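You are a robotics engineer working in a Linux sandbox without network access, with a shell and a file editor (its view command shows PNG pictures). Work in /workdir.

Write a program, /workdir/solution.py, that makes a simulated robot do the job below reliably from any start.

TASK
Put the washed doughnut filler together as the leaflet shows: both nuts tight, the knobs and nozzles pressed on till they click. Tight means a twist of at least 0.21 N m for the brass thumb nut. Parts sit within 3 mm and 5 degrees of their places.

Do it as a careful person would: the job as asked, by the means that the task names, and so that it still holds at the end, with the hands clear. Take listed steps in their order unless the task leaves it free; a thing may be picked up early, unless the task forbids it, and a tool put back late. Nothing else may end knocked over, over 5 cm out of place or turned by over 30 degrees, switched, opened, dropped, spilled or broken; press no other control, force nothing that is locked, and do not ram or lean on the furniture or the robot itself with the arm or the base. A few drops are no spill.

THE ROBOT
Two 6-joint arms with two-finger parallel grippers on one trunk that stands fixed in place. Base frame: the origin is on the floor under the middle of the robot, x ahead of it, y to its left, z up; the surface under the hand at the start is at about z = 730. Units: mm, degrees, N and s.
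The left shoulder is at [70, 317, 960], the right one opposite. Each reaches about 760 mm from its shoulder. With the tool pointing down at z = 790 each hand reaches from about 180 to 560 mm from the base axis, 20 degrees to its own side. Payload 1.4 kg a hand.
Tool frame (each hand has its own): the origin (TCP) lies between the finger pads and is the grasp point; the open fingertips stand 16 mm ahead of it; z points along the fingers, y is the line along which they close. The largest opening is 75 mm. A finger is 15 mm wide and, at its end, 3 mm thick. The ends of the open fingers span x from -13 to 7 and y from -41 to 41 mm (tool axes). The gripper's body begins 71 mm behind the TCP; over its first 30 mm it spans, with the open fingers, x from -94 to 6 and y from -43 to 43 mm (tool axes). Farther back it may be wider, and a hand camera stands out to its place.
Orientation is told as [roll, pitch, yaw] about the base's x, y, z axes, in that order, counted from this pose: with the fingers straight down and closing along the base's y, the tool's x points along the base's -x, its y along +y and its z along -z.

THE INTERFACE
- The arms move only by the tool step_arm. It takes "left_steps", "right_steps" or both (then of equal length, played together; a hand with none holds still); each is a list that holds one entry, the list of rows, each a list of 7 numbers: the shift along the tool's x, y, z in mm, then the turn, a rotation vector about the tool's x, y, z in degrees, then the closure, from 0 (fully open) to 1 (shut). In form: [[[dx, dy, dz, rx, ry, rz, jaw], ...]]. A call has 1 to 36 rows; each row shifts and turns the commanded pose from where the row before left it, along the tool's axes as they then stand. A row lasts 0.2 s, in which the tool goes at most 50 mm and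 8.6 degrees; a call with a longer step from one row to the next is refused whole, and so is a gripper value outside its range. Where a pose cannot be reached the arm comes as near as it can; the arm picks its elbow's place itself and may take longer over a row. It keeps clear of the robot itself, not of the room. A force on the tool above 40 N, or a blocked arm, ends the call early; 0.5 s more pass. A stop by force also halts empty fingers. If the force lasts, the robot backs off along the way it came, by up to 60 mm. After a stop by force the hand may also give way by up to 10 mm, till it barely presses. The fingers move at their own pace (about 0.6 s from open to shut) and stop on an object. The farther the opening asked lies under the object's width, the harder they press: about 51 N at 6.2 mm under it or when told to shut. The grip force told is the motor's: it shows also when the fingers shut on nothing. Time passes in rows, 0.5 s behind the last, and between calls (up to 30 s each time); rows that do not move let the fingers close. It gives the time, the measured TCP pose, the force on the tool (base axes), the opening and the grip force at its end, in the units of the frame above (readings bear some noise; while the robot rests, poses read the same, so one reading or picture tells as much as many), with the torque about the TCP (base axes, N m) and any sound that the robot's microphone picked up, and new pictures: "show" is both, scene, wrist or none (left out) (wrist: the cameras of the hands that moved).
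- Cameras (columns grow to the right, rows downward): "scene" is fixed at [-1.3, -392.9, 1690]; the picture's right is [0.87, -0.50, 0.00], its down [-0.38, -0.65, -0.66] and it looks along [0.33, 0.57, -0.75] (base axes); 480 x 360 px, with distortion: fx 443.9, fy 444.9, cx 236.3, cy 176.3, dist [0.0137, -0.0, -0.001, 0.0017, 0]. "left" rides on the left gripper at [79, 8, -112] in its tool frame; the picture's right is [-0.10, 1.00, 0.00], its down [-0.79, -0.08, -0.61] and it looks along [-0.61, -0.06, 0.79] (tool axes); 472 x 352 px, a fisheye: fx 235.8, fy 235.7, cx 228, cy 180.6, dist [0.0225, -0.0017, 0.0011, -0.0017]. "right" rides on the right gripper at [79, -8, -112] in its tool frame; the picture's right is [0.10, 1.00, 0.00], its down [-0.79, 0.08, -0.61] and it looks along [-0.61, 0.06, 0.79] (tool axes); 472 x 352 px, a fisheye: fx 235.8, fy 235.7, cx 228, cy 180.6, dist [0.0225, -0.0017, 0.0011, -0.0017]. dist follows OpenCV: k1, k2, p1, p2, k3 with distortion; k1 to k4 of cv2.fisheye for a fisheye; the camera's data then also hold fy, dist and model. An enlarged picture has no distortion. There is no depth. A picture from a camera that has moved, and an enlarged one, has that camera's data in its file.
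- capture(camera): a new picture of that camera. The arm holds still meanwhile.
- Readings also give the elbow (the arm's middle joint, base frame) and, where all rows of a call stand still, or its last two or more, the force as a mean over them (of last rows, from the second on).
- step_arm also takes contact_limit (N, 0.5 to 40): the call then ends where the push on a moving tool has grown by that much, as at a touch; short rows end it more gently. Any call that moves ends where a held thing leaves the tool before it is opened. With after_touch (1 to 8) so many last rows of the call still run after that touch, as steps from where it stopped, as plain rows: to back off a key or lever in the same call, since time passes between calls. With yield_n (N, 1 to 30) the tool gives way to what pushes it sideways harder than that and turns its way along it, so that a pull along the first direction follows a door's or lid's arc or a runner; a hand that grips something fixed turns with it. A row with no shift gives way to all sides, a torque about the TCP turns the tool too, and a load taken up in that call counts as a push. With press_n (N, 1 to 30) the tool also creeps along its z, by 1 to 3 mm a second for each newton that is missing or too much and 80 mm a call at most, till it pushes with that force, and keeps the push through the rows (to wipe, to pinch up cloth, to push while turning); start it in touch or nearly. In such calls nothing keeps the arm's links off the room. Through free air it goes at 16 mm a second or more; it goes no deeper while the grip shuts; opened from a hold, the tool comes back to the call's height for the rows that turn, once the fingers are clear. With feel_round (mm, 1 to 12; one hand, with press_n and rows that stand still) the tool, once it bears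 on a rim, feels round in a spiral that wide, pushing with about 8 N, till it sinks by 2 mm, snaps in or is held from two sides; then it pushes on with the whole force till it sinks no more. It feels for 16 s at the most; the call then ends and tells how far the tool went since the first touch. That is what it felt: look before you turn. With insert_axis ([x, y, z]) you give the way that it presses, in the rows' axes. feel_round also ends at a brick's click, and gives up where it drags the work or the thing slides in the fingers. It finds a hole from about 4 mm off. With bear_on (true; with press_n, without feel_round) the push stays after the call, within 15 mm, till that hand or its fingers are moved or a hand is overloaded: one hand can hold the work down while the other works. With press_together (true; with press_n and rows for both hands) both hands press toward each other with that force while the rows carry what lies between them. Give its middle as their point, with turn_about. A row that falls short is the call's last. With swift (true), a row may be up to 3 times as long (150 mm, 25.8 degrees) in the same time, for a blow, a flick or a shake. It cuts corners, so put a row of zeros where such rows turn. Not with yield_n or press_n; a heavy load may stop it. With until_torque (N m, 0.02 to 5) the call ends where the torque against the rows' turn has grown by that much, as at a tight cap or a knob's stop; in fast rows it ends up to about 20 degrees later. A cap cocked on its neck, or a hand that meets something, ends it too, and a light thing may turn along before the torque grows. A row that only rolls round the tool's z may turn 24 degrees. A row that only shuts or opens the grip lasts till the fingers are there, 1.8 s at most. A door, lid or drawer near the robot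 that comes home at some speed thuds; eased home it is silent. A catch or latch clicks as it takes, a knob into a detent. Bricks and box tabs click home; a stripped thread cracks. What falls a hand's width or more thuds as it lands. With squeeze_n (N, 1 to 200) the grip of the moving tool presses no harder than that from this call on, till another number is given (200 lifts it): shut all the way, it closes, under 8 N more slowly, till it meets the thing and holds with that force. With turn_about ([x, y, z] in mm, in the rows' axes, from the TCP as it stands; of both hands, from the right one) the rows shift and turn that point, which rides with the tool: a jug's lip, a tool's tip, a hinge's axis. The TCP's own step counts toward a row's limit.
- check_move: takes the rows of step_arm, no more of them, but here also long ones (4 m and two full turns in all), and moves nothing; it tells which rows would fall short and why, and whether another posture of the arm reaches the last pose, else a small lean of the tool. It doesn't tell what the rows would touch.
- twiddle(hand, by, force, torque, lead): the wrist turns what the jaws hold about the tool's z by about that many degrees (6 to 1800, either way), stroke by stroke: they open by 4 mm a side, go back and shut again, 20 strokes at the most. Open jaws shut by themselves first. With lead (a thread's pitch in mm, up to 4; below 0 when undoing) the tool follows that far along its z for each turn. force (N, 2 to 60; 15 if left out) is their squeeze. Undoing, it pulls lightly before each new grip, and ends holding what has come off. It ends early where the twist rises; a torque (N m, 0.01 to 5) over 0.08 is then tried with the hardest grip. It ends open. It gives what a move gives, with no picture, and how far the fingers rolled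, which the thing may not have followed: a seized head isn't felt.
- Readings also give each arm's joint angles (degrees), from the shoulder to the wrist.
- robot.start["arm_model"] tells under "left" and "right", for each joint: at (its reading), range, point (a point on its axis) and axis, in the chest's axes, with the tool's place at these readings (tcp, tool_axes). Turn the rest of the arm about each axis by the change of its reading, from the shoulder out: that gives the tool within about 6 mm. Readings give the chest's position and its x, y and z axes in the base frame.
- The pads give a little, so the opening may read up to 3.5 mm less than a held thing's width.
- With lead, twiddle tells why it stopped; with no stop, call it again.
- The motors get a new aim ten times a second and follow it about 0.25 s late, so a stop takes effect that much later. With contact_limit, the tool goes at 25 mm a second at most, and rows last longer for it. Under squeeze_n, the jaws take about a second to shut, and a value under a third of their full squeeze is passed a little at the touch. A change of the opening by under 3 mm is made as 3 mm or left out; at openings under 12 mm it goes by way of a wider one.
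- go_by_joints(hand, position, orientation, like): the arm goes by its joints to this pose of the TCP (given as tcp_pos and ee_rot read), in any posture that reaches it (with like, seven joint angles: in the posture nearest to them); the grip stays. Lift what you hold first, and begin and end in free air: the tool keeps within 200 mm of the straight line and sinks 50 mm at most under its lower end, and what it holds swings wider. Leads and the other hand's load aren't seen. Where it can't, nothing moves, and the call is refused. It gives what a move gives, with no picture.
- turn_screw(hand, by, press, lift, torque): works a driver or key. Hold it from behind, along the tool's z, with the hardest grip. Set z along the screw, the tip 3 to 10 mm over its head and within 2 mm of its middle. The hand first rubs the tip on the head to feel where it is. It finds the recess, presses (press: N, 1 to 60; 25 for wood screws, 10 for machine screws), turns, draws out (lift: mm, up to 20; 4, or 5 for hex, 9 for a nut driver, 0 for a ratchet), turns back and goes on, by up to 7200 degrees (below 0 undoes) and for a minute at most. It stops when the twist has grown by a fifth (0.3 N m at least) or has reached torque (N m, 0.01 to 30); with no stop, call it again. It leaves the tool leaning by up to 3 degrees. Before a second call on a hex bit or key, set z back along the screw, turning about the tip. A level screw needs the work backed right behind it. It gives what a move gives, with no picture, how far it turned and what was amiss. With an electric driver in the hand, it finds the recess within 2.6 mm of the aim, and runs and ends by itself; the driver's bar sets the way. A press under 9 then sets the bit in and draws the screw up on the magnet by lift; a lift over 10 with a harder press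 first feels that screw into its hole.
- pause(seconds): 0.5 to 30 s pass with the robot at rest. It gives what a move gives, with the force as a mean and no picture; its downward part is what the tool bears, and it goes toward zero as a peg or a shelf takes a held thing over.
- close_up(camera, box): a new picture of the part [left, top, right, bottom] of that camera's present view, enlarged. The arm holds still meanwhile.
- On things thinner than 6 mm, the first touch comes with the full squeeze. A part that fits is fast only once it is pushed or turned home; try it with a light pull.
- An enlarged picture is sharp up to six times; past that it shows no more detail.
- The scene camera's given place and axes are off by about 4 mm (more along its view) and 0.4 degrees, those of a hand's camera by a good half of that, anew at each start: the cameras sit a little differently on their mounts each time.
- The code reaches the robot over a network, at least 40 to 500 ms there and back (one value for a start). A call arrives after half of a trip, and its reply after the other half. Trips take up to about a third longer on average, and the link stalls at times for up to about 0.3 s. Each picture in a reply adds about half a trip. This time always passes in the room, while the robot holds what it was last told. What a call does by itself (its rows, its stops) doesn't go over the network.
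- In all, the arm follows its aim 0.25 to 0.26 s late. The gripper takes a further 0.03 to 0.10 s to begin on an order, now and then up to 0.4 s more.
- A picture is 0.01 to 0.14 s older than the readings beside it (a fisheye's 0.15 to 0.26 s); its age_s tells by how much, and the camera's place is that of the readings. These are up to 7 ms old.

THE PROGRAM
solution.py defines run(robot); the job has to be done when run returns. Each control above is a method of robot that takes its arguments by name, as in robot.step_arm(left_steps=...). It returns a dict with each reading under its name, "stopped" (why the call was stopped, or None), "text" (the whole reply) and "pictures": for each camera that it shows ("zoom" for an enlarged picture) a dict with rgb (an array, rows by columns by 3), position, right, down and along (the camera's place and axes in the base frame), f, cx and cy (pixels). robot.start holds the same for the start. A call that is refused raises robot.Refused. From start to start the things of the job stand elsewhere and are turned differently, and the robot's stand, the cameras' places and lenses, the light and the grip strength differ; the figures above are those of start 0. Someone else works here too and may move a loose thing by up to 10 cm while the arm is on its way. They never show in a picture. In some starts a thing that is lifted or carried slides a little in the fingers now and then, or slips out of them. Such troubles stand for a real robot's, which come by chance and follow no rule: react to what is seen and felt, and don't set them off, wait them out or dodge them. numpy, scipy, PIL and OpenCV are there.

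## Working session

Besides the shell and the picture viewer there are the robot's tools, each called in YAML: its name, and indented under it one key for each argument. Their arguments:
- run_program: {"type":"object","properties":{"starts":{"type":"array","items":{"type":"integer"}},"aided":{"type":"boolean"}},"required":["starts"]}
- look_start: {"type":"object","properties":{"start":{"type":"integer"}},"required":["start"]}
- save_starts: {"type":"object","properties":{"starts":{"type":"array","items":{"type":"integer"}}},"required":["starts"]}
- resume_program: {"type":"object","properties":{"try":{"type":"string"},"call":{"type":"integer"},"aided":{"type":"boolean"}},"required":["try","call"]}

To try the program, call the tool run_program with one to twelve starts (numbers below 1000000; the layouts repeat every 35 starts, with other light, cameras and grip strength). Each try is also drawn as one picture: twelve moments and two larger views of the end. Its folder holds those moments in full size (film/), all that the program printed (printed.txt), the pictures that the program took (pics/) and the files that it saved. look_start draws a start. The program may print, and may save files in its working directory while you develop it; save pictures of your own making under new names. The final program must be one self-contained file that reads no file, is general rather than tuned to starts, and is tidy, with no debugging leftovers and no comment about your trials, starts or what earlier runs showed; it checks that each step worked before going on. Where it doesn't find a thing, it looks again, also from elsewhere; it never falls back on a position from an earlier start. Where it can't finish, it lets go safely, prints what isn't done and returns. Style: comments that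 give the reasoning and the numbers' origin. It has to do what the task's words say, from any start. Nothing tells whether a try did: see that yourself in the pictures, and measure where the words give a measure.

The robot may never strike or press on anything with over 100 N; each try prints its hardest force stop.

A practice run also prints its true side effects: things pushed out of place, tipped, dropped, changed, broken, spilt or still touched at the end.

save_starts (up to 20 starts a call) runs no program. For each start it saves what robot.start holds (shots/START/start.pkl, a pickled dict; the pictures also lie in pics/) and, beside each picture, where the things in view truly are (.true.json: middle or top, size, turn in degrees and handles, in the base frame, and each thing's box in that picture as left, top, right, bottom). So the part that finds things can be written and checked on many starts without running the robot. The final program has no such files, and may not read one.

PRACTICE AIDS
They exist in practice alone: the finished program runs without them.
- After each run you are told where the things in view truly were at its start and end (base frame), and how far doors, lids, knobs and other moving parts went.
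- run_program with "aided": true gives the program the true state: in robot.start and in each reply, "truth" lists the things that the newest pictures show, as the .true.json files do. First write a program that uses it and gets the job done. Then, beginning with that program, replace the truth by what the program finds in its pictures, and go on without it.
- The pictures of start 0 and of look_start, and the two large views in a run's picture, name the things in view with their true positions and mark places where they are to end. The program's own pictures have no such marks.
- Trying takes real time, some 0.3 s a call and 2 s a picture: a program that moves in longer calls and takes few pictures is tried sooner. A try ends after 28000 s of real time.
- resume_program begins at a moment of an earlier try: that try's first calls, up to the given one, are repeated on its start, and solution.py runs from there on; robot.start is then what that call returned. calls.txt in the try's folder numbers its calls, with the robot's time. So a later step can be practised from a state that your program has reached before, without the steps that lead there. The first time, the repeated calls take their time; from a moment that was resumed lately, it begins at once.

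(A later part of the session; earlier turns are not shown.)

```bash
cd /workdir; cat src/k_job.py
```

```text
# ---------------------------------------------------------------------------------------------
# The job
# ---------------------------------------------------------------------------------------------
PITCH = 1.25          # of the studs' M8 thread
NUT_START = 150.8     # a nut's middle where its thread meets the stud's
NUT_TIGHT = 143.0     # and where it stands on the plate


def leaflet_seats():
    """The leaflet's steps, in its order. Heights are those of the parts' middles."""
    def row(kind, ys, z, *numbers):
        return [Seat(kind, shift((0, y, z)), *numbers) for y in ys]
    # The fingers do not fit into a valve seat, so a ball is let go at its mouth. A nozzle holds
    # on by itself 5 mm before its click, which is as near as the hand may come to the plate.
    return (row(BALL, ROW, 56, 34, 0, 29) + row(BARREL, ROW, 97, 8, 5) + row(PLATE, [0], 129, 29, 6)
            + row(NUT, STUDS, NUT_START, 8, 3) + row(PISTON, ROW, 130.3, 64, 10) + row(BAR, [0], 172.2, 24, 6)
            + row(KNOB, ROW, 191, 11.5, 2)
            + [Seat(NOZZLE, shift((-71.5, y, 50.6)) @ turn(Y, -90), 16.5, 6, 5) for y in ROW])


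class Job(Hands):
    def __init__(self, robot):
        super().__init__(robot)
        self.seats = leaflet_seats()
        self.nuts = [seat for seat in self.seats if seat.kind is NUT]

    def park(self, arm):
        """Hold an empty hand high up and to its own side."""
        side = np.sign(arm.shoulder[1])
        arm.travel(arm.chain(joints_of(tool_at(arm, 25 * side, 260, 1000, 0), arm.shoulder))[-1])

    def prepare(self, whim):
        """Find the filler, its trays and its parts. A part that is missed is looked for again in its turn."""
        self.left.relax()
        self.right.relax()
        self.park(self.right)
        if self.leaflet not in self.scene.things:
            self.find_fixtures()
        for _ in range(2):
            if any(self.lost(kind) for kind in KINDS):
                self.find_parts(KINDS)

    # ----- Choosing what to take, and how
    def loose(self, kind):
        placed = [seat.part for seat in self.seats]
        return [part for part in self.parts if part.kind is kind and part in self.scene.things and part not in placed]

    def resting_places(self, part, shunned=None):
        """The empty holders, and the clearest spots of the bench with each way the part can lie."""
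        kind, to_body = part.kind, inverse(self.body.pose)
        solids = self.scene.solids([part]) + STAND.solids
        raised = [solid for solid in solids if place_of(solid[0])[2] > BENCH]
        rests = []    # pose, depth and cost
        if kind in (NOZZLE, PISTON) and not shunned:
            rests = [(pose, 14 * (kind is PISTON), 0) for pose in self.holders(kind)]
        places = apply(self.body.pose, lattice(range(-130, 260, 15), range(-420, 440, 15), [0]))
        if shunned:
            places = places[norm(places - place_of(shunned.pose)) > 190]
        room = gap(raised, places + 10 * Z, 150) - np.abs(norm((places - self.left.shoulder)[:, :2]) - 340) / 3
        for i in peaks(room + 30, places, 4, 100):
            for rest in kind.rests[:3 if kind in (BARREL, NUT, KNOB, NOZZLE) else 1]:
                lies = kind.is_round and abs(rest[2, 2]) < 0.5    # and so it may roll
                for yaw in range(0, 360, 30) if lies else [0] if kind.is_round else range(0, 180, 30):
                    pose = shift(places[i] + kind.height(rest) * Z) @ turn(Z, yaw) @ rest
                    if gap(raised, apply(pose, kind.shape.hull)).min() > 12:
                        rests.append((pose, 0, 1 + 2 * lies))
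        return [Seat(kind, shift(place_of(local)), depth, 3 * (depth > 0), 0, shift(-place_of(local)) @ local, cost)
                for local, depth, cost in ((to_body @ pose, depth, cost) for pose, depth, cost in rests)]

    def taking(self, arm, part, pose=None, without=(), limit=np.inf):
        """What it costs to take a part with each of its grasps that costs under a limit, and the tool poses."""
        grasps = grasps_of(part.kind)
        extra, solids = np.array([grasp.cost for grasp in grasps]), self.scene.solids([part, *without])
        costs, tools = efforts(arm, part.kind, grasps, part.pose if pose is None else pose, part.kind.lift, solids, extra < limit)
        return costs + extra, tools

    def plan(self, parts, seat, whim, shunned=None):
        """The cheapest first move of one of these parts to the seat: (arm, part, grasp, tool, where to).

        Without a seat, the part is to be put down away from the shunned one. A whim adds chance
        to the costs, so that a step that went wrong is tried another way.
        """
        grasps, plans = grasps_of(parts[0].kind), [(np.inf,)]
        extra = np.array([grasp.cost for grasp in grasps])
        seating = self.seat_efforts(self.left, parts[0], seat, grasps)[0] if seat else 0
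        # The usual ways are tried first: (arm, by way of a resting place, dearest grasp, good enough).
        for arm, staged, limit, enough in ((self.left, False, 3, 8), (self.left, True, 3, 14), (self.left, False, 99, 14),
                                           (self.left, True, 99, 20), (self.right, True, 99, np.inf)):
            for part in parts if seat or staged else []:
                taking, tools = self.taking(arm, part, limit=limit)
                taking += whim * (self.chance.random(len(grasps)) + self.chance.random())
                taking -= 20 * bool(seat and self.is_in(part, seat))    # it only needs pressing home
                for place in self.resting_places(part, shunned) if staged and np.isfinite(taking).any() else [seat]:
                    first, then = taking + seating, 0
                    if place is not seat:
                        first = taking + self.seat_efforts(arm, part, place, grasps, np.isfinite(taking))[0]
                        wanted = np.isfinite(seating) & (extra < 3) & (first.min() + 2 + place.cost < min(plans)[0])
                        then = 2 + place.cost + (extra + self.seat_efforts(self.left, part, place, grasps, wanted)[0] + seating).min()
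                    best = first.argmin()
                    plans.append((first[best] + then, len(plans), arm, part, grasps[best], tools[best], place))
            cost, *plan = min(plans)
            if cost < enough + 2 * whim:
                note("plan", plan[1].side, staged, cost, plan[2], plan[3].pose, self.above(plan[5], 0))
                return plan[1:]

    def find_again(self, parts, holes=()):
        """Look afresh for parts that have gone astray: near where they were last, then all over the bench."""
        for part, middle in [(part, place_of(part.pose)) for part in parts if part.parent]:
            if part not in self.scene.things:
                self.views = []
                self.find_parts([part.kind], middle, 140, holes)
        if any(part not in self.scene.things for part in parts):
            self.find_parts({part.kind for part in parts}, holes=holes)

    def take(self, arm, part, grasp, tool, seat=None):
        """Grip a part and lift it, unless it is in its seat already."""
        is_in = seat and self.is_in(part, seat)
        if arm is self.right:
            self.park(self.left)
        self.pick(arm, part, grasp, tool, SUNK if is_in else part.lie)
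        if not is_in:
            arm.glide(shift(part.kind.lift) @ arm.hand.pose)

    def transfer(self, parts, seat, whim, shunned=None):
        """Bring one of these parts to a seat, or else aside, whatever has to be done first. Gives the part."""
        for _ in range(8):
            plan = self.plan(parts, seat, whim, shunned)
            if not plan:
                self.make_room(parts, whim, shunned)
                continue
            arm, part, grasp, tool, place = plan
            self.take(arm, part, grasp, tool, seat)
            self.put(arm, place)
            if place is not seat:
                self.confirm(arm, part, LEVEL)
            if arm is self.right:
                self.park(arm)
            if place is seat or not seat:
                return part
        raise Mishap(f"no {parts[0].kind.name} comes to lie as needed")

    # ----- Parts that the hand cannot get at
    def make_room(self, parts, whim, shunned):
        """Put aside one loose part that is in the way of these. If none is, push one of them into the open."""
        options = []
        for part in parts:
            others = [other for kind in KINDS for other in self.loose(kind) if other not in (part, shunned)]
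            others = sorted((other for other in others if norm(place_of(other.pose) - place_of(part.pose)) < 260),
                            key=lambda other: -norm(place_of(other.pose) - place_of(part.pose)))
            least = self.taking(self.left, part, without=others)[0].min()
            for other in others if np.isfinite(least) else []:   # leave as many as may stay
                rest = [one for one in others if one is not other]
                if self.taking(self.left, part, without=rest)[0].min() < least + 3:
                    others = rest
            if others and np.isfinite(least):
                options.append((len(others), len(options), others[-1], part))
        note("room", [(option[0], option[2]) for option in options])
        if options:
            self.transfer([min(options)[2]], None, whim, min(options)[3])
        else:
            self.sweep(parts[self.chance.integers(len(parts))])

    def plan_push(self, part, poker, grasps):
        """The shortest push that brings a part into the open: its way, each grasp's cost, and the tool poses."""
        solids, middle = self.scene.solids([part, poker]), place_of(part.pose)
        raised = [solid for solid in solids if place_of(solid[0])[2] > BENCH]
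        hull, plans = apply(part.pose, part.shape.hull), []
        for far in 30, 55, 80, 105, 130:
            for way in circle(24):
                track = np.linspace(0, far, far // 8)[:, None, None] * way
                # The piston stands 5 mm behind the part, with its foot 4 mm over the part's.
                start = middle - (((middle - hull) @ way).max() + 5 + poker.kind.size[0] / 2) * way
                start += (4 + poker.kind.size[2] / 2 - part.kind.height(part.pose)) * Z
                starts = shift(start + np.outer((0, 3, -3, 6, -6), np.cross(Z, way)))    # off centre, along a wall
                rooms = [gap(raised, apply(start, poker.shape.hull) + track[:6], 4).min() for start in starts]
                room, start = max(rooms), starts[np.argmax(rooms)]
                if room > 0.5 and (gap(raised, hull + track) > gap(raised, hull, 3) - 1).all():
                    costs, tools = efforts(self.left, poker.kind, grasps, start, 40 * way, solids)
                    if np.isfinite(costs.min()):
                        then = self.taking(self.left, part, shift(far * way) @ part.pose, [poker], 3)[0].min()
                        plans.append((then + costs.min() + far / 25 + 4 - room, len(plans), way, costs, tools))
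            if plans and min(plans)[0] < 6 + far / 15:
                break
        if not plans or not np.isfinite(min(plans)[0]):
            self.scene.lose(part)    # another look may tell otherwise
            raise Mishap(f"the {part.kind.name} lies where it cannot be got at")
        note("push", min(plans)[0], far, min(plans)[2])
        return min(plans)[2:]

    def sweep(self, part):
        """Push a part out of a nook, behind the hopper above all, with a piston as a longer finger."""
        arm, grasps = self.left, grasps_of(PISTON)
        options = [(*self.taking(arm, poker), poker) for poker in self.loose(PISTON) if poker is not part]
        if not options:
            raise Mishap(f"the {part.kind.name} lies where it cannot be got at")
        costs, tools, poker = min(options, key=lambda option: option[0].min())
        costs += self.plan_push(part, poker, grasps)[1]
        if not np.isfinite(costs.min()):
            raise Mishap("no piston can be taken")
        self.take(arm, poker, grasps[costs.argmin()], tools[costs.argmin()])
        for _ in range(6):
            way, _, (tool,) = self.plan_push(part, poker, [poker.grasp])
            arm.travel(shift(25 * Z) @ tool)
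            self.look(arm)
            arm.settle(tool, 1.5)
            # Round on round, the part would slip aside on a longer push. Going slowly lets no ball run on.
            arm.glide(shift(35 * way) @ tool, 2)
            arm.glide(shift(28 * way + 25 * Z) @ tool)
            self.scene.set_down(part, shift(30 * way) @ part.pose, LEVEL)
            self.scene.lose(part)
            self.find_again([part])
            if part not in self.scene.things or self.taking(arm, part, without=[poker], limit=3)[0].min() < 8:
                break
        self.clear_hand(arm)

    # ----- One step of the leaflet
    def fill(self, seat, whim):
        """One part of one step of the leaflet."""
        astray = [part for part in self.parts if part not in self.scene.things and (part.parent or part.kind is seat.kind)]
        self.find_again(astray, [self.above(seat, 0)] if seat.force else [])
        if not self.loose(seat.kind):
            raise Mishap(f"no {seat.kind.name} is to be seen")
        there = [part for part in self.loose(seat.kind) if self.is_in(part, seat)]
        if there and seat.kind in (BALL, NOZZLE):    # left by an earlier try; these are not gripped again
            part = there[0]
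            self.go_to_see((place_of(part.pose) + 8 * Z + 3 * circle(5), Z))
        else:
            part = self.transfer(there or self.loose(seat.kind), seat, whim)
        if part.kind is NOZZLE and seat.needs_click:
            self.confirm(self.left, part, SUNK)
            note("half on", self.offset(part, seat), self.skew(part, seat))
            if not self.is_in(part, seat):
                raise Mishap("the nozzle is not on its spigot")
            self.prod(self.left, part, seat)
            if not seat.needs_click:
                self.scene.set_down(part, self.above(seat, 0), SUNK)
        self.check(seat, part)

    def check(self, seat, part):
        """Look at a part that has just been put in its seat, and take it as done if it sits well."""
        arm, scene = self.left, self.scene
        if part.kind is BALL:   # it shows only as a red spot at the bottom of its seat
            self.look(arm)
            top = place_of(part.pose) + 8 * Z + 3 * circle(8)
            redness = self.picture(arm, top).tint(top, RED).mean()
            note("ball", redness)
            if redness < 0.3:
                scene.lose(part)
                raise Mishap("the ball is not in its seat")
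        else:
            if part.kind is BARREL:
                self.tell_ends(part, SUNK)
            else:
                self.confirm(arm, part, SUNK)
            note("placed", self.offset(part, seat), self.skew(part, seat))
            *off, height = self.offset(part, seat)
            # One look is good to 3 mm; a part that has missed its seat stands 8 mm high or more.
            if norm(off) > 4.5 or height > 5.5 or self.skew(part, seat) > 5:
                raise Mishap(f"the {part.kind.name} does not sit right")
            if seat.needs_click:
                raise Mishap(f"the {part.kind.name} has not clicked")
        scene.set_down(part, self.above(seat, 0), (0.4, 0.4, 0.4, 0.3, 0.3, 0.3))
        seat.part = part

    def clear_hand(self, arm, seat=None):
        """Put down what the hand holds, drawing it out first if it is partly in the seat."""
        part = arm.load
        if part and seat and norm(self.offset(part, seat)[:2]) < 15:
            arm.glide(self.aim(arm, self.above(seat, max(seat.depth + 16, self.offset(part, seat)[2]))))
        if part:
            part.grasp = Grasp(inverse(part.local), part.grasp.width, part.grasp.opening)
            places = self.resting_places(part)
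            costs = [place.cost + self.seat_efforts(arm, part, place, [part.grasp])[0][0] for place in places]
            self.put(arm, places[np.argmin(costs)])

    # ----- The nuts
    def over_nut(self, seat, rolls, heights):
        """Tool poses in line with a nut's stud, rolled clockwise. The pads then span the nut's rim."""
        mouth = self.mouth(seat)
        facing = np.degrees(np.arctan2(*(place_of(mouth) - self.left.shoulder)[1::-1])) - turn_of(mouth)[2]
        return mouth @ shift(np.multiply.outer(np.add(heights, 12), Z)) @ turn(Z, facing - rolls) @ DOWN @ shift(2 * X)

    def half_turns(self, seat, most, twist=None):
        """Turn a nut down by half turns: lightly, or with the hardest grip till it takes a twist."""
        arm, nut, rolls = self.left, seat.part, np.linspace(-90, 90, 19)
        arm.grip(42)
        arm.travel(self.over_nut(seat, -90, self.offset(nut, seat)[2] + 25))
        self.look(arm)
        self.look(arm, apply(nut.pose, nut.shape.hull))
        try:
            for count in range(most):
                height = self.offset(nut, seat)[2]
                if count:
                    arm.follow(arm.readings_for(self.over_nut(seat, rolls[::-1], height)), 100, swift=True)
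                arm.settle(self.over_nut(seat, -90, height), 1.3, 2)
                arm.grip(0, 200 if twist else 12)
                if not 23 < arm.opening < 31:
                    raise Mishap("the fingers missed the nut")
                lowest = NUT_TIGHT - NUT_START
                aims = arm.readings_for(self.over_nut(seat, rolls, np.maximum(height - (rolls + 90) / 360 * PITCH, lowest)))
                aims += arm.sag() + arm.give(-1.5 * Z, place_of(nut.pose))    # a light push starts the thread
                if not twist:
                    arm.steer(aims, 100, swift=True, until_torque=0.25)
                elif self.twist(aims, twist):
                    return
                self.scene.set_down(nut, self.above(seat, max(height - PITCH / 2, lowest)), (0.3, 0.3, 0.1, 0.3, 0.3, 0))
                arm.grip(42)
            if twist:
                raise Mishap("the nut does not get tight")
        finally:
            self.back_off(arm, 42)

    def twist(self, aims, wanted):
        """Roll the gripped nut through these aims in small steps, till it takes the wanted twist."""
        arm, at, felt = self.left, 0.0, 0.0
        while at < len(aims) - 1:
            at = min(at + (1.2 if felt < 0.15 else 0.6), len(aims) - 1)    # 12 or 6 degrees
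            arm.steer([np.array([np.interp(at, range(len(aims)), angles) for angles in aims.T])], 20)
            # The last joint's spring tells the twist, less 0.9 degrees of friction; so does its motor.
            felt = (STIFFNESS[5] * (arm.joints[5] - arm.aims[5] - 0.9) + arm.reply["left_wrist_torque"][2]) / 2
            note("twist", at, felt, arm.aims[5] - arm.joints[5], arm.reply["left_wrist_torque"][2], arm.opening)
            if felt > wanted:
                return True

    def steps(self):
        """The steps of the job in order, as (what it is, its seat, what to call with a whim)."""
        yield "find the parts", None, self.prepare
        for seat in self.seats:
            yield f"put on a {seat.kind.name}", seat, functools.partial(self.fill, seat)
            if seat is self.nuts[-1]:
                # One nut alone would lever the plate up, so both are first run down to 1 mm over it.
                for nut in self.nuts:
                    yield "run a nut down", nut, lambda whim, nut=nut: self.half_turns(nut, round(
                        (self.offset(nut.part, nut)[2] + NUT_START - NUT_TIGHT - 1) / (PITCH / 2)))
                # 0.21 N m are asked; the grip turns over the nut's corners at about 0.5.
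                for nut, twist in zip(self.nuts + self.nuts[:1], (0.2, 0.36, 0.36)):
                    yield "tighten a nut", nut, lambda whim, nut=nut, twist=twist: self.half_turns(nut, 14, twist)

    def persist(self, seat, action, tries=6):
        """Do a step, and again another way as long as it goes wrong."""
        for count in range(tries):
            try:
                for arm in self.left, self.right:
                    self.clear_hand(arm, seat)
                return action(2.0 * count)
            except Mishap as mishap:
                note("MISHAP", mishap)
                if count == tries - 1:
                    raise

    def withdraw(self):
        """Put down whatever is held, and take the hands out of the way."""
        for arm in self.left, self.right:
            with contextlib.suppress(Mishap):
                self.persist(None, lambda whim: self.park(arm), 3)


def run(robot):
    job = Job(robot)
    steps = list(job.steps())
    try:
        while steps:
            job.persist(*steps[0][1:])
            steps.pop(0)
        print("The filler is put together.")
    except Mishap as mishap:
        print(f"Stopped because {mishap}. Not done: " + "; ".join(step[0] for step in steps))
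    finally:
        job.withdraw()
```

```bash
cd /workdir; cat src/g_search.py src/h_grasp.py
```

```text
# ---------------------------------------------------------------------------------------------
# Finding things: outlines are tried all over the bench, and the best few are fitted.
# ---------------------------------------------------------------------------------------------
def visible_outline(group, eye, most, others=()):
    """Up to `most` edge samples that a group of (shape, pose) shows to the eye, past other solids."""
    points, tangents = (np.concatenate(a) for a in zip(*[shape.outline(pose, eye) for shape, pose in group]))
    seen = np.flatnonzero(in_sight([*others, *(s for shape, pose in group for s in shape.solids_at(pose))], points, eye))
    seen = seen[np.linspace(0, len(seen) - 1, min(most, len(seen))).astype(int)]
    return points[seen], tangents[seen]


def peaks(scores, places, count, apart):
    """The indices of the best scores whose places are at least `apart` from each other."""
    scores, found = scores.copy(), []
    while len(found) < count and len(scores) and scores.max() > 0:
        found.append(np.argmax(scores))
        scores[norm(places - places[found[-1]]) < apart] = 0
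    return found


def find_fixture(scene, views, frames, xs, ys, share=0.37):
    """Look for the body, a tray (with what it holds) or the leaflet, within these ranges."""
    for view in views:
        view.pose = view.camera.pose
    places = lattice(np.arange(*xs, 6), np.arange(*ys, 6), [BENCH])
    places = places[np.any([view.shows(places) for view in views], 0)]
    if not len(places):
        return
    middle, yaws, votes = places.mean(0), np.arange(-24, 25, 4), []
    for yaw in yaws:
        frames[0].local = shift(middle) @ turn(Z, yaw)
        group = [(frame.shape, frame.pose) for frame in frames]
        sums, counts = np.sum([view.votes(*visible_outline(group, view.eye, 160), places - middle, 3)
                               for view in views], 0)
        votes.append(sums / np.maximum(160, counts.max()))
    votes, before, results = np.array(votes), scene.save(), []
    for i in peaks(votes.max(0) - 0.15, places, 3, 12):
        pose = shift(places[i]) @ turn(Z, yaws[votes[:, i].argmax()])
        scene.reset(frames[0], None, pose, (30, 30, 0.2, 0.05, 0.05, 6))
        tally = scene.fit(scene.things + frames, views, 8, 4)
        matched, expected = sum(tally[frame] for frame in frames)
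        note("fixture", frames[0].pose, votes[:, i].max(), matched, expected)
        # A true match finds about half of its edges, a false one under a third.
        if matched > share * expected and expected > 0.3 * sum(len(frame.shape.edges) for frame in frames):
            results.append((matched, scene.save()))
        scene.restore(before)
    if results:
        scene.restore(max(results, key=lambda result: result[0])[1])
        scene.things += frames
    for view in views:
        view.pose = view.camera.pose


def floor_at(solids, places):
    """The height of what a part would rest on at these places: the highest level top."""
    floor = np.full(len(places), BENCH)
    for frame, half, is_round in solids:
        if not is_round and frame[2, 2] > 0.99 and half[2] < 100:
            over = (np.abs((places - place_of(frame)) @ frame[:3, :2]) < half[:2]).all(1)
            floor[over] = np.maximum(floor[over], frame[2, 3] + half[2])
    return floor


def attitudes_of(kind):
    """The ways a part may lie, as (turn, whether it leans on something)."""
    ways = []
    for rest in kind.rests:
        upright = kind.is_round and abs(rest[2, 2]) > 0.5
        ways += [(turn(Z, yaw) @ rest, False) for yaw in ([0] if upright else range(0, 360 if kind is NOZZLE else 180, 15))]
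    if kind.is_round and kind is not BALL:
        ways += [(turn(Z, yaw) @ turn(Y, tilt), True)
                 for tilt, step in ((25, 45), (63, 24)) for yaw in range(0, 360, step)]
    return ways


def guesses(kind, views, solids, places):
    """For each place, the level and the leaning pose that the views support best, with scores."""
    floor = floor_at(solids, places)
    middles = np.column_stack([places[:, :2], floor + kind.size.min() / 2 + 0.3 * np.ptp(kind.size)])
    room = gap(solids, middles, 12)
    seen = np.array([(room > 0.3 * kind.size.min()) & view.shows(middles) & (norm(middles - view.eye) < 620)
                     for view in views])
    for row, view in zip(seen, views):
        row[row] = in_sight(solids, middles[row], view.eye)
    tints, busy = (np.sum(seen * values, 0) / np.maximum(seen.sum(0), 1) for values in (
        [view.tint(middles, kind.colour) for view in views], [view.busy(middles) for view in views]))
    wanted = (tints > (0.15 if (kind.colour == GREY).all() else 0.35)) & (busy > 0.04)
    raised = [solid for solid in solids if solid[1].max() < 400]
    by_a_prop = np.abs(gap(raised, places + 8 * Z)) < 0.4 * kind.size.max()
    scores, poses = np.zeros((2, len(places))), shift([places, places])
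    tiles = (places[:, :2] // 80) @ [1000, 1]
    for tile in np.unique(tiles[wanted]):
        cells = np.flatnonzero(wanted & (tiles == tile))
        middle = middles[cells].mean(0)
        merit = [row[cells].mean() / norm(view.eye - middle) ** 2 for row, view in zip(seen, views)]
        chosen = [i for i in np.argsort(merit)[-4:] if merit[i]]
        for attitude, leans in attitudes_of(kind):
            if leans and not by_a_prop[cells].any():
                continue
            spots = np.column_stack([places[cells, :2], floor[cells] + kind.height(attitude)])
            if leans:   # its low end is then on the bench
                spots[:, 2] = BENCH + kind.height(attitude)
            total = np.zeros((2, len(cells)))
            for i in chosen:
                outline = visible_outline([(kind.shape, shift(middle) @ attitude)], views[i].eye, 40)
                total += views[i].votes(*outline, spots - middle, 2) * seen[i, cells]
            score, row = total[0] / (total[1] + 20) * (by_a_prop[cells] | (not leans)), int(leans)
            better = score > scores[row, cells]
            scores[row, cells[better]], poses[row, cells[better]] = score[better], shift(spots[better]) @ attitude
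    return scores, poses


def likeness(scene, part, views):
    """How well the views bear out a part, from 0 to 1: by its edges, and by its colour.

    Print and patterns match any outline in part, so what matches as well beside it counts less.
    Any two straight edges match the sides of a round part, so its rims have to match as well.
    """
    others, skin = scene.solids([part]), apply(part.pose, part.shape.skin)
    matched, expected, tints = np.zeros(2), np.full(2, 8.0), [[0.0]]    # of all samples, and of the rims'
    for view in views:
        mask = scene.samples(view, [part], others + part.shape.solids_at(part.pose))[0]
        if mask.any():
            pixels, along, across = view.lines(*(a[mask] for a in part.shape.outline(part.pose, view.eye)))
            doubt = np.hypot(1.1, 0.45 * view.focal[0] / norm(view.eye - place_of(part.pose)))
            here, *beside = (view.edges_near((pixels + 5 * doubt * way[:2], along, across),
                                             np.full(len(pixels), doubt))[1] for way in (0 * X, *circle(5)))
            fresh = view.fresh[view.cell(pixels)] * (np.flatnonzero(mask) < [[np.inf], [len(part.shape.edges) or np.inf]])
            matched, expected = matched + fresh @ (here - 0.8 * np.mean(beside, 0)), expected + fresh.sum(1)
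        tints.append(view.tint(skin[view.shows(skin) & in_sight(others, skin, view.eye)], part.kind.colour))
    return min(matched / expected * [1, 1.6]) * min(1, 0.2 + 1.5 * np.concatenate(tints).mean())


PLAIN = 0.17   # seen from close by, a part has a likeness of 0.25 or more, and an empty place under 0.1


def can_rest(part, solids):
    """Whether a part is outside all solids and, if it is not level, has something to lean on."""
    hull = apply(part.pose, part.shape.hull)
    gaps, tilt = gap(solids, hull), angle(part.pose[:3, 2], Z)
    leans = part.kind is not BALL and abs((tilt + 45) % 90 - 45) > 13
    return -5 < gaps.min() < 6 and (not leans or gaps[hull[:, 2] > hull[:, 2].min() + 7].min() < 6)


# Doubts about a part: in its holder, somehow in a hole, askew in one, lying level, or leaning.
SEATED, SUNK, ASKEW = (0.7, 0.7, 0.3, 0.5, 0.5, 0.5), (1.5, 1.5, 3, 3, 3, 2), (3, 3, 3, 6, 6, 6)
LEVEL, LEANING = (3, 3, 1, 1, 1, 8), (4, 4, 4, 10, 10, 10)


def nearest(views, solids, point):
    """The five views that show a point best."""
    return sorted((view for view in views if view.shows(point)),
                  key=lambda view: norm(view.eye - point) + 300 * (not in_sight(solids, point, view.eye)))[:5]


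def settle(scene, part, pose, doubt, views, widest=3):
    """Fit a part from a guess at how it lies. Gives its likeness."""
    solids = scene.solids([part])
    views = nearest(views, solids, place_of(pose))
    scene.set_down(part, pose, doubt)
    scene.fit([part], views, 6, widest)
    return likeness(scene, part, views) * (doubt in (SUNK, ASKEW) or can_rest(part, solids))


def likely_starts(scene, part, views, shifts, turns, count):
    """Of the poses in its parent that these shifts and turns give a part, those that the views support best."""
    turned, others = nudge(part.local, np.hstack([0 * turns, turns]), place_of(part.local)), scene.solids([part])
    votes = np.array([sum(view.votes(*visible_outline([(part.shape, part.base @ local)], view.eye, 120, others),
                                     shifts @ part.base[:3, :3].T, 3 - (view.fisheye is not None))[0] for view in views)
                      for local in turned])
    return [shift(shifts[i]) @ turned[votes[:, i].argmax()] for i in peaks(votes.max(0), shifts, count, 2)]


def refit(scene, part, doubt, views, shifts, turns=np.zeros((1, 3))):
    """Fit a part from where it is expected and from the likeliest other poses. Gives its likeness."""
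    before, expected, results = scene.save(), part.local, []
    for local in [expected, *likely_starts(scene, part, views[-1:], shifts, turns, 4)]:
        scene.reset(part, part.parent, local, doubt)
        samples = scene.fit([part], views, 6, 5)[part][1]
        # The farther from the expected pose, the better it has to match, the more so with few samples.
        moved = norm(twist_between(expected, part.local, place_of(expected)) * [1, 1, 1, 0.4, 0.4, 0.4])
        results.append((likeness(scene, part, views), moved * (0.006 + 0.5 / (samples + 10)), scene.save()))
        scene.restore(before)
    score, _, state = max(results, key=lambda result: result[0] - result[1])
    scene.restore(state)
    for view in views:
        view.pose = view.camera.pose
    note("refit", part, [r[0] for r in results], views[-1])
    return score


def find_near(scene, part, views, pose, doubt, chance):
    """How a part may lie that is only roughly at this pose, as (likeness, pose, doubt)."""
    scene.set_down(part, pose, doubt)
    # Turns that move the part's ends by some 14 mm, many of them about one axis alone.
    turns = chance.normal(0, min(25, 1600 / part.kind.size.max()), (120, 3)) * (chance.random((120, 3)) < 0.6)
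    shifts = lattice(*[range(-27, 28, 3) if doubt is ASKEW else range(-12, 13, 2)] * 2, (-10, -5, 0, 5))
    starts = likely_starts(scene, part, nearest(views, scene.solids([part]), place_of(pose))[:4], shifts, turns, 3)
    return [(0.85 * settle(scene, part, part.base @ local, doubt, views), part.pose, doubt) for local in starts]


def find_part(scene, part, views, places, tries):
    """Where such a part may lie, as (likeness, pose, doubt)."""
    scores, poses = guesses(part.kind, views, scene.solids([part]), places)
    apart, found = 0.7 * part.kind.size.min(), []
    for i in peaks(scores.max(0) - 0.1, places, tries, apart):
        near = np.flatnonzero(norm(places - places[i]) < apart)
        for row, doubt, credit in (0, LEVEL, 1), (1, LEANING, 0.85):   # a free fit flatters
            j = near[scores[row, near].argmax()]
            if scores[row, j] > 0.6 * scores[:, i].max():
                for pose in [poses[row, j], poses[row, j] @ turn(X, 180)][:len(part.kind.rests)]:
                    found.append((credit * settle(scene, part, pose, doubt, views), part.pose, doubt))
    return found


# ---------------------------------------------------------------------------------------------
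# Grasps. A part is taken with a grasp that also suits the place it goes to; if there is none,
# it is first put down somewhere else, or another way up, by either arm.
# ---------------------------------------------------------------------------------------------
BACK_OFF = 45.0   # the hand comes and goes along its fingers by this much


class Grasp:
    """The tool's pose in a part's frame, the width that it spans, and how far it opens for it."""

    def __init__(self, pose, width, opening, cost=0.0):
        self.pose, self.width, self.opening, self.cost = pose, width, opening, cost


@functools.cache
def grasps_of(kind):
    """The fingers close across the part's length at one of its holds, at any pitch."""
    # Where on the pads the part is pinched (x, z), and the cost: the tips are for parts that lie low.
    pinches = [(-3, 8, 0), (-1, 11.5, 0.4)] + [(0, 9.5, 0)] * (kind is NUT) + [(1, 12.5, 3)] * (kind in (BALL, NUT))
    pitches = [0] if kind is BALL else range(-170, 190, 10) if kind.is_round else range(-50, 60, 10)
    if kind is NUT:
        pitches = [*pitches, *lattice((-45, -35, 35, 45), (0, 180)).sum(1)]
    if kind is NOZZLE:   # there is little room between the clamp plate and the robot's stand
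        pitches = [*range(-120, -50, 10), *range(-45, 50, 15), *np.arange(50, 101, 2.5), 110, 120]
    frames = [((shift(along * Z) if kind.is_round else shift(along * Y) @ turn(Z, 90)) @ turn(Y, pitch), width, cost)
              for along, width, cost in kind.holds for pitch in pitches]
    if kind in (BARREL, NUT):   # end to end, for one that lies far away
        frames.append((turn(X, 90), kind.size[2], 2))
    grasps = [Grasp(frame @ DOWN @ shift((-x, 0, -z)), width, min(75, width + play), cost + tips + tight)
              for frame, width, cost in frames for x, z, tips in pinches for play, tight in ((15, 0), (8, 1.5))]
    return np.array([g for g in grasps if (
        gap(kind.shape.solids, apply(g.pose, HAND[:, :3] + g.width / 2 * HAND[:, 4:] * Y), 50) > HAND[:, 3] - 0.6).all()])


# The shut fingers with the back of either one, which slopes by 9 degrees, flat on a nozzle's tip.
PRODS = [Grasp(shift(35 * Z) @ turn(X, side * 99) @ shift((5, side * 4.5, -6)), 0, 0) for side in (1, -1)]


def efforts(arm, kind, grasps, pose, way_out, solids, wanted=True):
    """What each wanted grasp costs on a part at this pose, which comes free by the shift `way_out`.

    A part looks the same in all its spins, so the best one counts; its tool pose is given too.
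    """
    tools = pose @ kind.spins @ np.array([grasp.pose for grasp in grasps])[:, None]
    costs = 3 * (1 + tools[..., 2, 2])    # the fingers had best point down
    costs[(costs > 3.3) | (leeway(joints_of(tools, arm.shoulder)) < -4) | ~np.reshape(wanted, (-1, 1))] = np.inf
    openings = np.array([grasp.opening for grasp in grasps])
    for lift, back in (0, 0), (1, 0), (0, 1), (0.4, 0), (0, 0.4):
        alive = np.nonzero(np.isfinite(costs))
        if not len(alive[0]):
            break
        stations = shift(lift * way_out) @ tools[alive] @ shift(-back * BACK_OFF * Z)
        joints = arm.readings_for(stations)
        spare, gaps = arm.spare(joints), arm.gaps(np.nan_to_num(joints), openings[alive[0]], solids)
        cost = ((7 - gaps).clip(0) ** 2).sum(1) / 120 + (15 - spare).clip(0) ** 2 / 200
        if back == 1:   # from here the camera has to see the part
            cost += 3 * ~in_sight(solids, place_of(stations @ arm.camera.local), place_of(pose))
        costs[alive] += np.where((spare < 0) | (gaps.min(1) < 0.8), np.inf, cost)
    return costs.min(1), tools[np.arange(len(grasps)), costs.argmin(1)]
```

```bash
cd /workdir; cat src/c_parts.py src/e_scene.py
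```

```text
# ---------------------------------------------------------------------------------------------
# The kit. Sizes are the parts' own, in mm, measured in pictures; where they lie is looked up.
# The body's and the trays' origins lie on the bench, x pointing away from the robot.
# ---------------------------------------------------------------------------------------------
BENCH = 730.0
ROW = (0.0, 55.0, -55.0)     # seats, spigots, holes and pockets all come at this pitch
STUDS = (102.0, -102.0)
CRADLES = ((-93.3, 74), (-93.3, 129), (41.7, 129))
# Colours as shares of red, green and blue, with the bench as white.
GREY, RED, BRASS, BLUE = (0.33, 0.33, 0.34), (0.68, 0.16, 0.16), (0.53, 0.39, 0.08), (0.15, 0.32, 0.53)


def body_shape():
    shape = Shape()
    shape.box((-32.8, 32.8), (-120.3, 120.3), (32, 75), [75], True)    # valve block
    shape.line((-32.8, -120, 32), (-32.8, 120, 32))
    shape.box((-38.5, 121), (-130, 130), (0, 6.3), [6.3])              # foot
    shape.box((-26, 106), (-100, 100), (6, 32))                        # red plinth
    shape.box((30, 116), (-76, 76), (30, 110))                         # hopper
    shape.box((55, 119), (-82.7, 82.7), (100, 135.5), [135.5])
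    for y in ROW:   # a barrel's seat, and the spigot in front of it
        shape.ring((0, y, 75), 19.2)
        shape.lathe([(11, 32.8, 11, 37), (5, 37, 5, 51)], [(11, 37), (3.7, 52.6)],
                    shift((0, y, 50.6)) @ turn(Y, -90))
    for y in STUDS:
        shape.lathe([(3.3, 75, 3.3, 136), (4, 136, 4, 151)], [(3.4, 152)], shift(y * Y))
    return shape


def deep_tray_shape():
    shape = Shape(7)
    shape.box((-85.2, 205.3), (-87.5, 87.5), (0, 20), [0.8, 20])
    for y in ROW:
        shape.ring((-60, y, 20), 6.9)
        shape.ring((75, y, 20), 20)
    return shape


def flat_tray_shape():
    shape = Shape(7)
    shape.box((-140, 140.5), (-86.2, 154.6), (0, 11.7), [0.8, 11.7])
    for x in (-30, 30):   # rails under the plate and the bar
        shape.box((x - 4, x + 4), (-85, 28), (11, 24))
    for x, y in CRADLES:   # a rib under each nozzle's tube
        shape.box((x - 18, x - 12), (y - 8, y + 8), (11, 16))
    return shape


def leaflet_shape():
    """The leaflet on its stand, leaning back by 30 degrees: its outline and printed grid."""
    shape, lean = Shape(12), turn(Y, 30)
    shape.box((0, 20), (-214, 214), (0, 306), frame=lean)
    lines = [((-213, z), (213, z)) for z in (3, 100, 188, 276, 305)]
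    lines += [((y, low), (y, 276)) for y, low in ((213, 3), (101.5, 12), (0, 100), (-101.5, 100), (-213, 3))]
    for ends in lines:
        shape.line(*apply(lean, np.array([(0, y, z) for y, z in ends])))
    return shape


def room_shape():
    """What stands round the body, which is bolted to the bench: bench, walls, the other kit."""
    shape = Shape(12)
    shape.box((-500, 500), (-1100, 560), (-300, 0))    # the hand is not to go under its level either
    shape.line((-225, -450, 0), (-225, 520, 0))
    shape.box((-800, 500), (525, 600), (-40, 800))
    shape.box((480, 530), (-1100, 560), (-40, 800))
    shape.box((-180, 400), (-1000, -465), (0, 25))
    shape.box((-150, 400), (-1000, -480), (0, 90))
    return shape


def stand_shape():
    """The robot's own stand, in the base frame: as large as check_move takes it to be."""
    shape = Shape()
    shape.box((-150, 167), (-440, 440), (763, 860))
    shape.lathe([(35, 860, 35, 1700)])
    for y in (300, -300):
        shape.lathe([(50, 860, 50, 930), (70, 930, 70, 1030)], frame=shift((60, y, 0)))
    return shape


# The loose parts have their origin in their middle and their z upward as they are put on.
def ball_shape():
    shape = Shape()
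    shape.radius = 9.5
    shape.lathe([(6.5, -6.5, 6.5, 6.5)])
    shape.cones = []
    return shape


def barrel_shape():
    """The wall mirrors the bench and hardly shows, so most samples go to the rim and the hole."""
    shape = Shape(5, 6)
    shape.lathe([(18, -30, 18, 30)])
    for r, z, count, face in (17.9, 29.4, 24, 0), (14.3, 29.6, 40, 1), (17.9, -29.4, 24, 0), (5.5, -30, 20, -1):
        shape.ring(z * Z, r, count=count, face=face)
    return shape


def nut_shape():
    shape = Shape(3)
    shape.lathe([(14.4, -3, 14.4, 8), (8, -8, 8, -3)], [(14.4, 8), (14.4, -3), (7.5, -8)])
    for side in 1, -1:
        shape.ring(8 * side * Z, 4.4, face=side)
    return shape


def piston_shape():
    shape = Shape(4)
    shape.lathe([(13.5, -59.5, 13.5, 36), (3.7, 36, 3.7, 58)], [(13.5, 36), (2.6, 59.5), (13.5, -58.5)])
    return shape


def knob_shape():
    shape = Shape(3)
    shape.lathe([(10.8, -12.5, 10.8, 2), (11.8, 2, 11.8, 9), (12, 9, 8, 12.5)], [(10.8, -11.2), (11.8, 9)])
    return shape


def nozzle_shape():
    shape = Shape(4)
    shape.lathe([(11, -35, 11, -13), (11, -13, 3.9, -5.2), (3.9, -5.2, 3.9, 27), (3.9, 27, 2.7, 35)],
                [(11, -34.7), (11, -19.2), (2.7, 35), (1.9, 35)])
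    return shape


def slab_shape(width, length, holes):
    shape = Shape()
    shape.box((-width / 2, width / 2), (-length / 2, length / 2), (-6, 6), [-5.7, 5.7])
    for y, r in holes:
        shape.ring((0, y, 6), r, face=1)
    return shape


class Kind:
    """A sort of part: shape, colour, the poses that look the same, and the ways it can rest."""

    def __init__(self, name, shape, colour, size, weight, holds, is_round=True, lying=90):
        self.name, self.shape, self.colour, self.size = name, shape, np.array(colour), np.array(size, float)
        self.weight, self.is_round = weight, is_round     # in N
        self.holds = holds     # where along its length it may be gripped, its width there, and a cost
        # How far it is lifted straight up: out of a holder, or just off the bench.
        self.lift = (10 if name in ("ball", "barrel", "nut") else 25) * Z
        self.spins = turn(Z, np.arange(0, 360, 15 if is_round else 180))
        if shape.radius:
            self.spins = (self.spins[:, None] @ turn(Y, [-50, -45, -40, -35, -30, -20, -10, 0, 10, 20, 30, 35, 40, 45, 50])).reshape(-1, 4, 4)
        self.rests = [np.eye(4)] if shape.radius else [np.eye(4), turn(X, 180), turn(Y, lying)]

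    def height(self, pose):
        """How far the part's middle is above its lowest point."""
        up = pose[2, :3]
        if not self.shape.cones:
            return self.shape.radius or np.abs(up) @ self.size / 2
        return (np.reshape([cone[1:] for cone in self.shape.cones], (-1, 2)) @ [norm(up[:2]), -up[2]]).max()


BODY, LEAFLET, ROOM, STAND = body_shape(), leaflet_shape(), room_shape(), stand_shape()
DEEP_TRAY, FLAT_TRAY = deep_tray_shape(), flat_tray_shape()
BALL = Kind("ball", ball_shape(), RED, (19, 19, 19), 0, [(0, 19, 0)])
BARREL = Kind("barrel", barrel_shape(), GREY, (36, 36, 60), 1.8, [(16, 36, 0), (0, 36, 0.3), (-16, 36, 3)])
NUT = Kind("nut", nut_shape(), BRASS, (28, 28, 16), 0.6, [(2.5, 28, 0), (5, 28, 3), (0, 28, 3)])
PISTON = Kind("piston", piston_shape(), GREY, (27, 27, 119), 0.7, [(24, 27, 0), (0, 27, 1)])
KNOB = Kind("knob", knob_shape(), GREY, (24, 24, 25), 0.1, [(3, 24, 0)])
NOZZLE = Kind("nozzle", nozzle_shape(), GREY, (22, 22, 70), 0.1,
              [(-22, 22, 0), (4, 7.8, 0.5), (24, 7.8, 1), (27, 7.8, 1.2), (30, 7.8, 2)],
              lying=99.8)    # on the bench it rests on its cup and its tip
PLATE = Kind("plate", slab_shape(50, 236, [(y, 14.4) for y in ROW] + [(y, 4.8) for y in STUDS]),
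             GREY, (50, 236, 12), 2.5, [(0, 50, 0), (12, 50, 1), (-12, 50, 1)], False)
BAR = Kind("bar", slab_shape(26, 150, [(y, 4.8) for y in ROW]),
           RED, (26, 150, 12), 0.6, [(y, 26, abs(y) / 25) for y in (0, 14, -14, 52, -52)], False)
KINDS = [BALL, NUT, BAR, PLATE, PISTON, NOZZLE, KNOB, BARREL]    # the easiest to see come first

# What each tray is made to hold, and where.
DEEP_TRAY_HOLDS = ([(KNOB, shift((0, y, 32.5))) for y in ROW]
                   + [(PISTON, shift((165, y, 65.5))) for y in ROW])
FLAT_TRAY_HOLDS = ([(PLATE, shift((0, 0, 30)) @ turn(Z, 90)), (BAR, shift((0, -68, 30)) @ turn(Z, 90))]
                   + [(NOZZLE, shift((x, y, 20.3)) @ turn(Y, -90)) for x, y in CRADLES])


# ---------------------------------------------------------------------------------------------
# What is where. The arms' links, the cameras and all things form a tree of frames whose small
# errors are the state of one Kalman filter; each picture corrects them by the edges it shows.
# ---------------------------------------------------------------------------------------------
class Frame:
    """A pose within a parent: a known motion (a joint, say), then a part that is estimated."""

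    def __init__(self, parent, local, slot=None, shape=None):
        self.parent, self.local, self.slot, self.shape = parent, local, slot, shape
        self.motion = np.eye(4)
        self.pivot = place_of(local).copy()

    @property
    def base(self):
        return self.parent.pose @ self.motion if self.parent else self.motion

    @property
    def pose(self):
        return self.base @ self.local


class Scene:
    SIZE = 6 * 52

    def __init__(self):
        self.frames = []
        self.cov = np.zeros((self.SIZE, self.SIZE))
        self.things = []     # the frames that fill space
        self.anchor = self.add(None, np.eye(4), [0] * 6, BODY)    # bolted down: all else is told from it

    def add(self, parent, local, doubt, shape=None):
        start = 6 * len(self.frames)
        self.frames.append(Frame(parent, local, slice(start, start + 6), shape))
        self.reset(self.frames[-1], parent, local, doubt)
        return self.frames[-1]

    def reset(self, frame, parent, local, doubt, pivot=None):
        """Start a frame afresh; doubt is along and about the parent's axes, in mm and degrees."""
        frame.parent, frame.local = parent, local
        frame.pivot = place_of(local).copy() if pivot is None else pivot
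        self.cov[frame.slot] = self.cov[:, frame.slot] = 0
        self.loosen(frame, doubt)

    def set_down(self, frame, pose, doubt):
        self.reset(frame, self.anchor, inverse(self.anchor.pose) @ pose, doubt)

    def lose(self, part):
        """Stop counting on a part. Its frame stays where it was last, as a hint for the search."""
        self.set_down(part, part.pose, [0] * 6)
        self.things.remove(part)

    def loosen(self, frame, doubt):
        self.cov[frame.slot, frame.slot] += np.diag(np.square(doubt))

    def fade(self, frame, share, doubt):
        """Keep only a share of what is known of an error that is `doubt` in size."""
        frame.local = between(np.eye(4), frame.local, share)
        self.cov[frame.slot] *= share
        self.cov[:, frame.slot] *= share
        self.loosen(frame, np.multiply(doubt, np.sqrt(1 - share ** 2)))

    def save(self):
        return self.cov.copy(), [(f, f.parent, f.local, f.pivot) for f in self.frames]

    def restore(self, state):
        self.cov = state[0].copy()
        for frame, parent, local, pivot in state[1]:
            frame.parent, frame.local, frame.pivot = parent, local, pivot

    def solids(self, without=()):
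        return [s for thing in self.things if thing not in without for s in thing.shape.solids_at(thing.pose)]

    def lever(self, frame, about):
        """The matrix that turns the state into this frame's twist about a point."""
        matrix = np.zeros((6, self.SIZE))
        while frame:
            if frame.slot:
                base = frame.base
                axes, arm = base[:3, :3], about - apply(base, frame.pivot[None])[0]
                block = matrix[:, frame.slot]
                block[:3, :3] = block[3:, 3:] = axes
                block[:3, 3:] = np.radians(np.cross(axes.T, arm).T)
            frame = frame.parent
        return matrix

    def samples(self, view, things, solids):
        """For each thing, which of its edge samples the view should show."""
        points = [thing.shape.outline(thing.pose, view.eye)[0] for thing in things]
        joined = np.concatenate(points)
        seen = view.shows(joined)
        seen[seen] = in_sight(solids, joined[seen], view.eye)
        return np.split(seen, np.cumsum([len(p) for p in points])[:-1])

    def first_guess(self, things, view):
        """The state that explains the sideways shift at which the things' edges match best."""
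        masks = self.samples(view, things, self.solids())
        points, tangents = (np.concatenate(a)[np.concatenate(masks)][::3]
                            for a in zip(*[thing.shape.outline(thing.pose, view.eye) for thing in things]))
        if len(points) < 20:
            return np.zeros(self.SIZE)
        about = points.mean(0)
        across = np.linalg.svd(unit(about - view.eye)[None])[2][1:]
        row = across @ (self.lever(things[np.argmax([m.sum() for m in masks])], about) - self.lever(view.camera, about))[:3]
        cov = row @ self.cov @ row.T + 0.3 * np.eye(2)
        shifts = lattice(*[np.linspace(-4, 4, 21)] * 2)
        shifts = shifts[norm(shifts) <= 4] @ np.linalg.cholesky(cov).T
        votes = view.votes(points, tangents, shifts @ across, 2)[0]
        return self.cov @ row.T @ np.linalg.solve(cov, shifts[np.argmax(votes)])

    def fit(self, things, views, rounds=5, widest=10.0, guess=None):
        """Correct the state by the things' edges. Gives each thing's (matched, expected) samples.

        The search for an edge is as wide as the filter's doubt at first, and narrows each round.
        """
        start = np.array([frame.local for frame in self.frames])
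        pivots = np.array([frame.pivot for frame in self.frames])

        def move_to(state):
            for frame, local in zip(self.frames, nudge(start, state.reshape(-1, 6)[:len(start)], pivots)):
                frame.local = local
            for view in views:
                view.pose = view.camera.pose
            return state

        offset = move_to(np.zeros(self.SIZE) if guess is None else guess)
        others = self.solids(things)
        for count in range(rounds):
            tally = {thing: np.zeros(2) for thing in things}
            if count % 3 == 0:
                solids = others + [s for thing in things for s in thing.shape.solids_at(thing.pose)]
                seen = [self.samples(view, things, solids) for view in views]
            rows, misses = [np.zeros((1, self.SIZE))], [np.zeros(1)]
            for view, masks in zip(views, seen):
                for thing, mask in zip(things, masks):
                    if mask.sum() >= 4:
                        width = max(0, 1 - count / (rounds - 2))
                        row, miss, matched = self.measure(view, thing, mask, widest, width)
                        rows.append(row)
                        misses.append(miss)
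                        tally[thing] += matched
            rows, misses = np.concatenate(rows), np.concatenate(misses)
            spread = self.cov @ rows.T
            gain = np.linalg.solve(rows @ spread + np.eye(len(rows)), spread.T).T
            offset = move_to(gain @ (misses + rows @ offset))
        self.cov -= gain @ spread.T
        self.cov = (self.cov + self.cov.T) / 2
        return tally

    def measure(self, view, thing, mask, widest, width):
        """One thing's edges in one view, boiled down to six equations of unit variance."""
        points, tangents = (a[mask] for a in thing.shape.outline(thing.pose, view.eye))
        lines = view.lines(points, tangents)
        moved = view.project(points[:, None] + 0.1 * np.eye(3)) - lines[0][:, None]
        per_mm = (moved * lines[2][:, None]).sum(2) / 0.1
        about = points.mean(0)
        jacobian = np.hstack([per_mm, np.radians(np.cross(points - about, per_mm))])
        lever = self.lever(thing, about) - self.lever(view.camera, about)
        spread = np.sqrt(((jacobian @ (lever @ self.cov @ lever.T)) * jacobian).sum(1).clip(0))
        # In the end an edge may be off by a pixel, or by the 0.4 mm that the shapes are true to.
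        least = np.hypot(1.0, 0.4 * norm(per_mm))
        doubt = least * np.maximum(1, np.minimum(1.3 * spread, widest) / least) ** width
        miss, weight = view.edges_near(lines, doubt)
        scale = 0.6 * np.sqrt(weight) / doubt    # neighbouring samples share their errors
        packed = np.linalg.qr(np.column_stack([jacobian, miss]) * scale[:, None], mode="r")[:6]
        fresh = view.fresh[view.cell(lines[0])]
        return packed[:, :6] @ lever, packed[:, 6], (weight @ fresh, fresh.sum())

    def kept(self, view, things):
        outlines = [(*(a[mask] for a in thing.shape.outline(thing.pose, view.eye)), thing.shape.step)
                    for thing, mask in zip(things, self.samples(view, things, self.solids()))]
        return view.kept(Frame(self.anchor, inverse(self.anchor.pose) @ view.pose), outlines)
```

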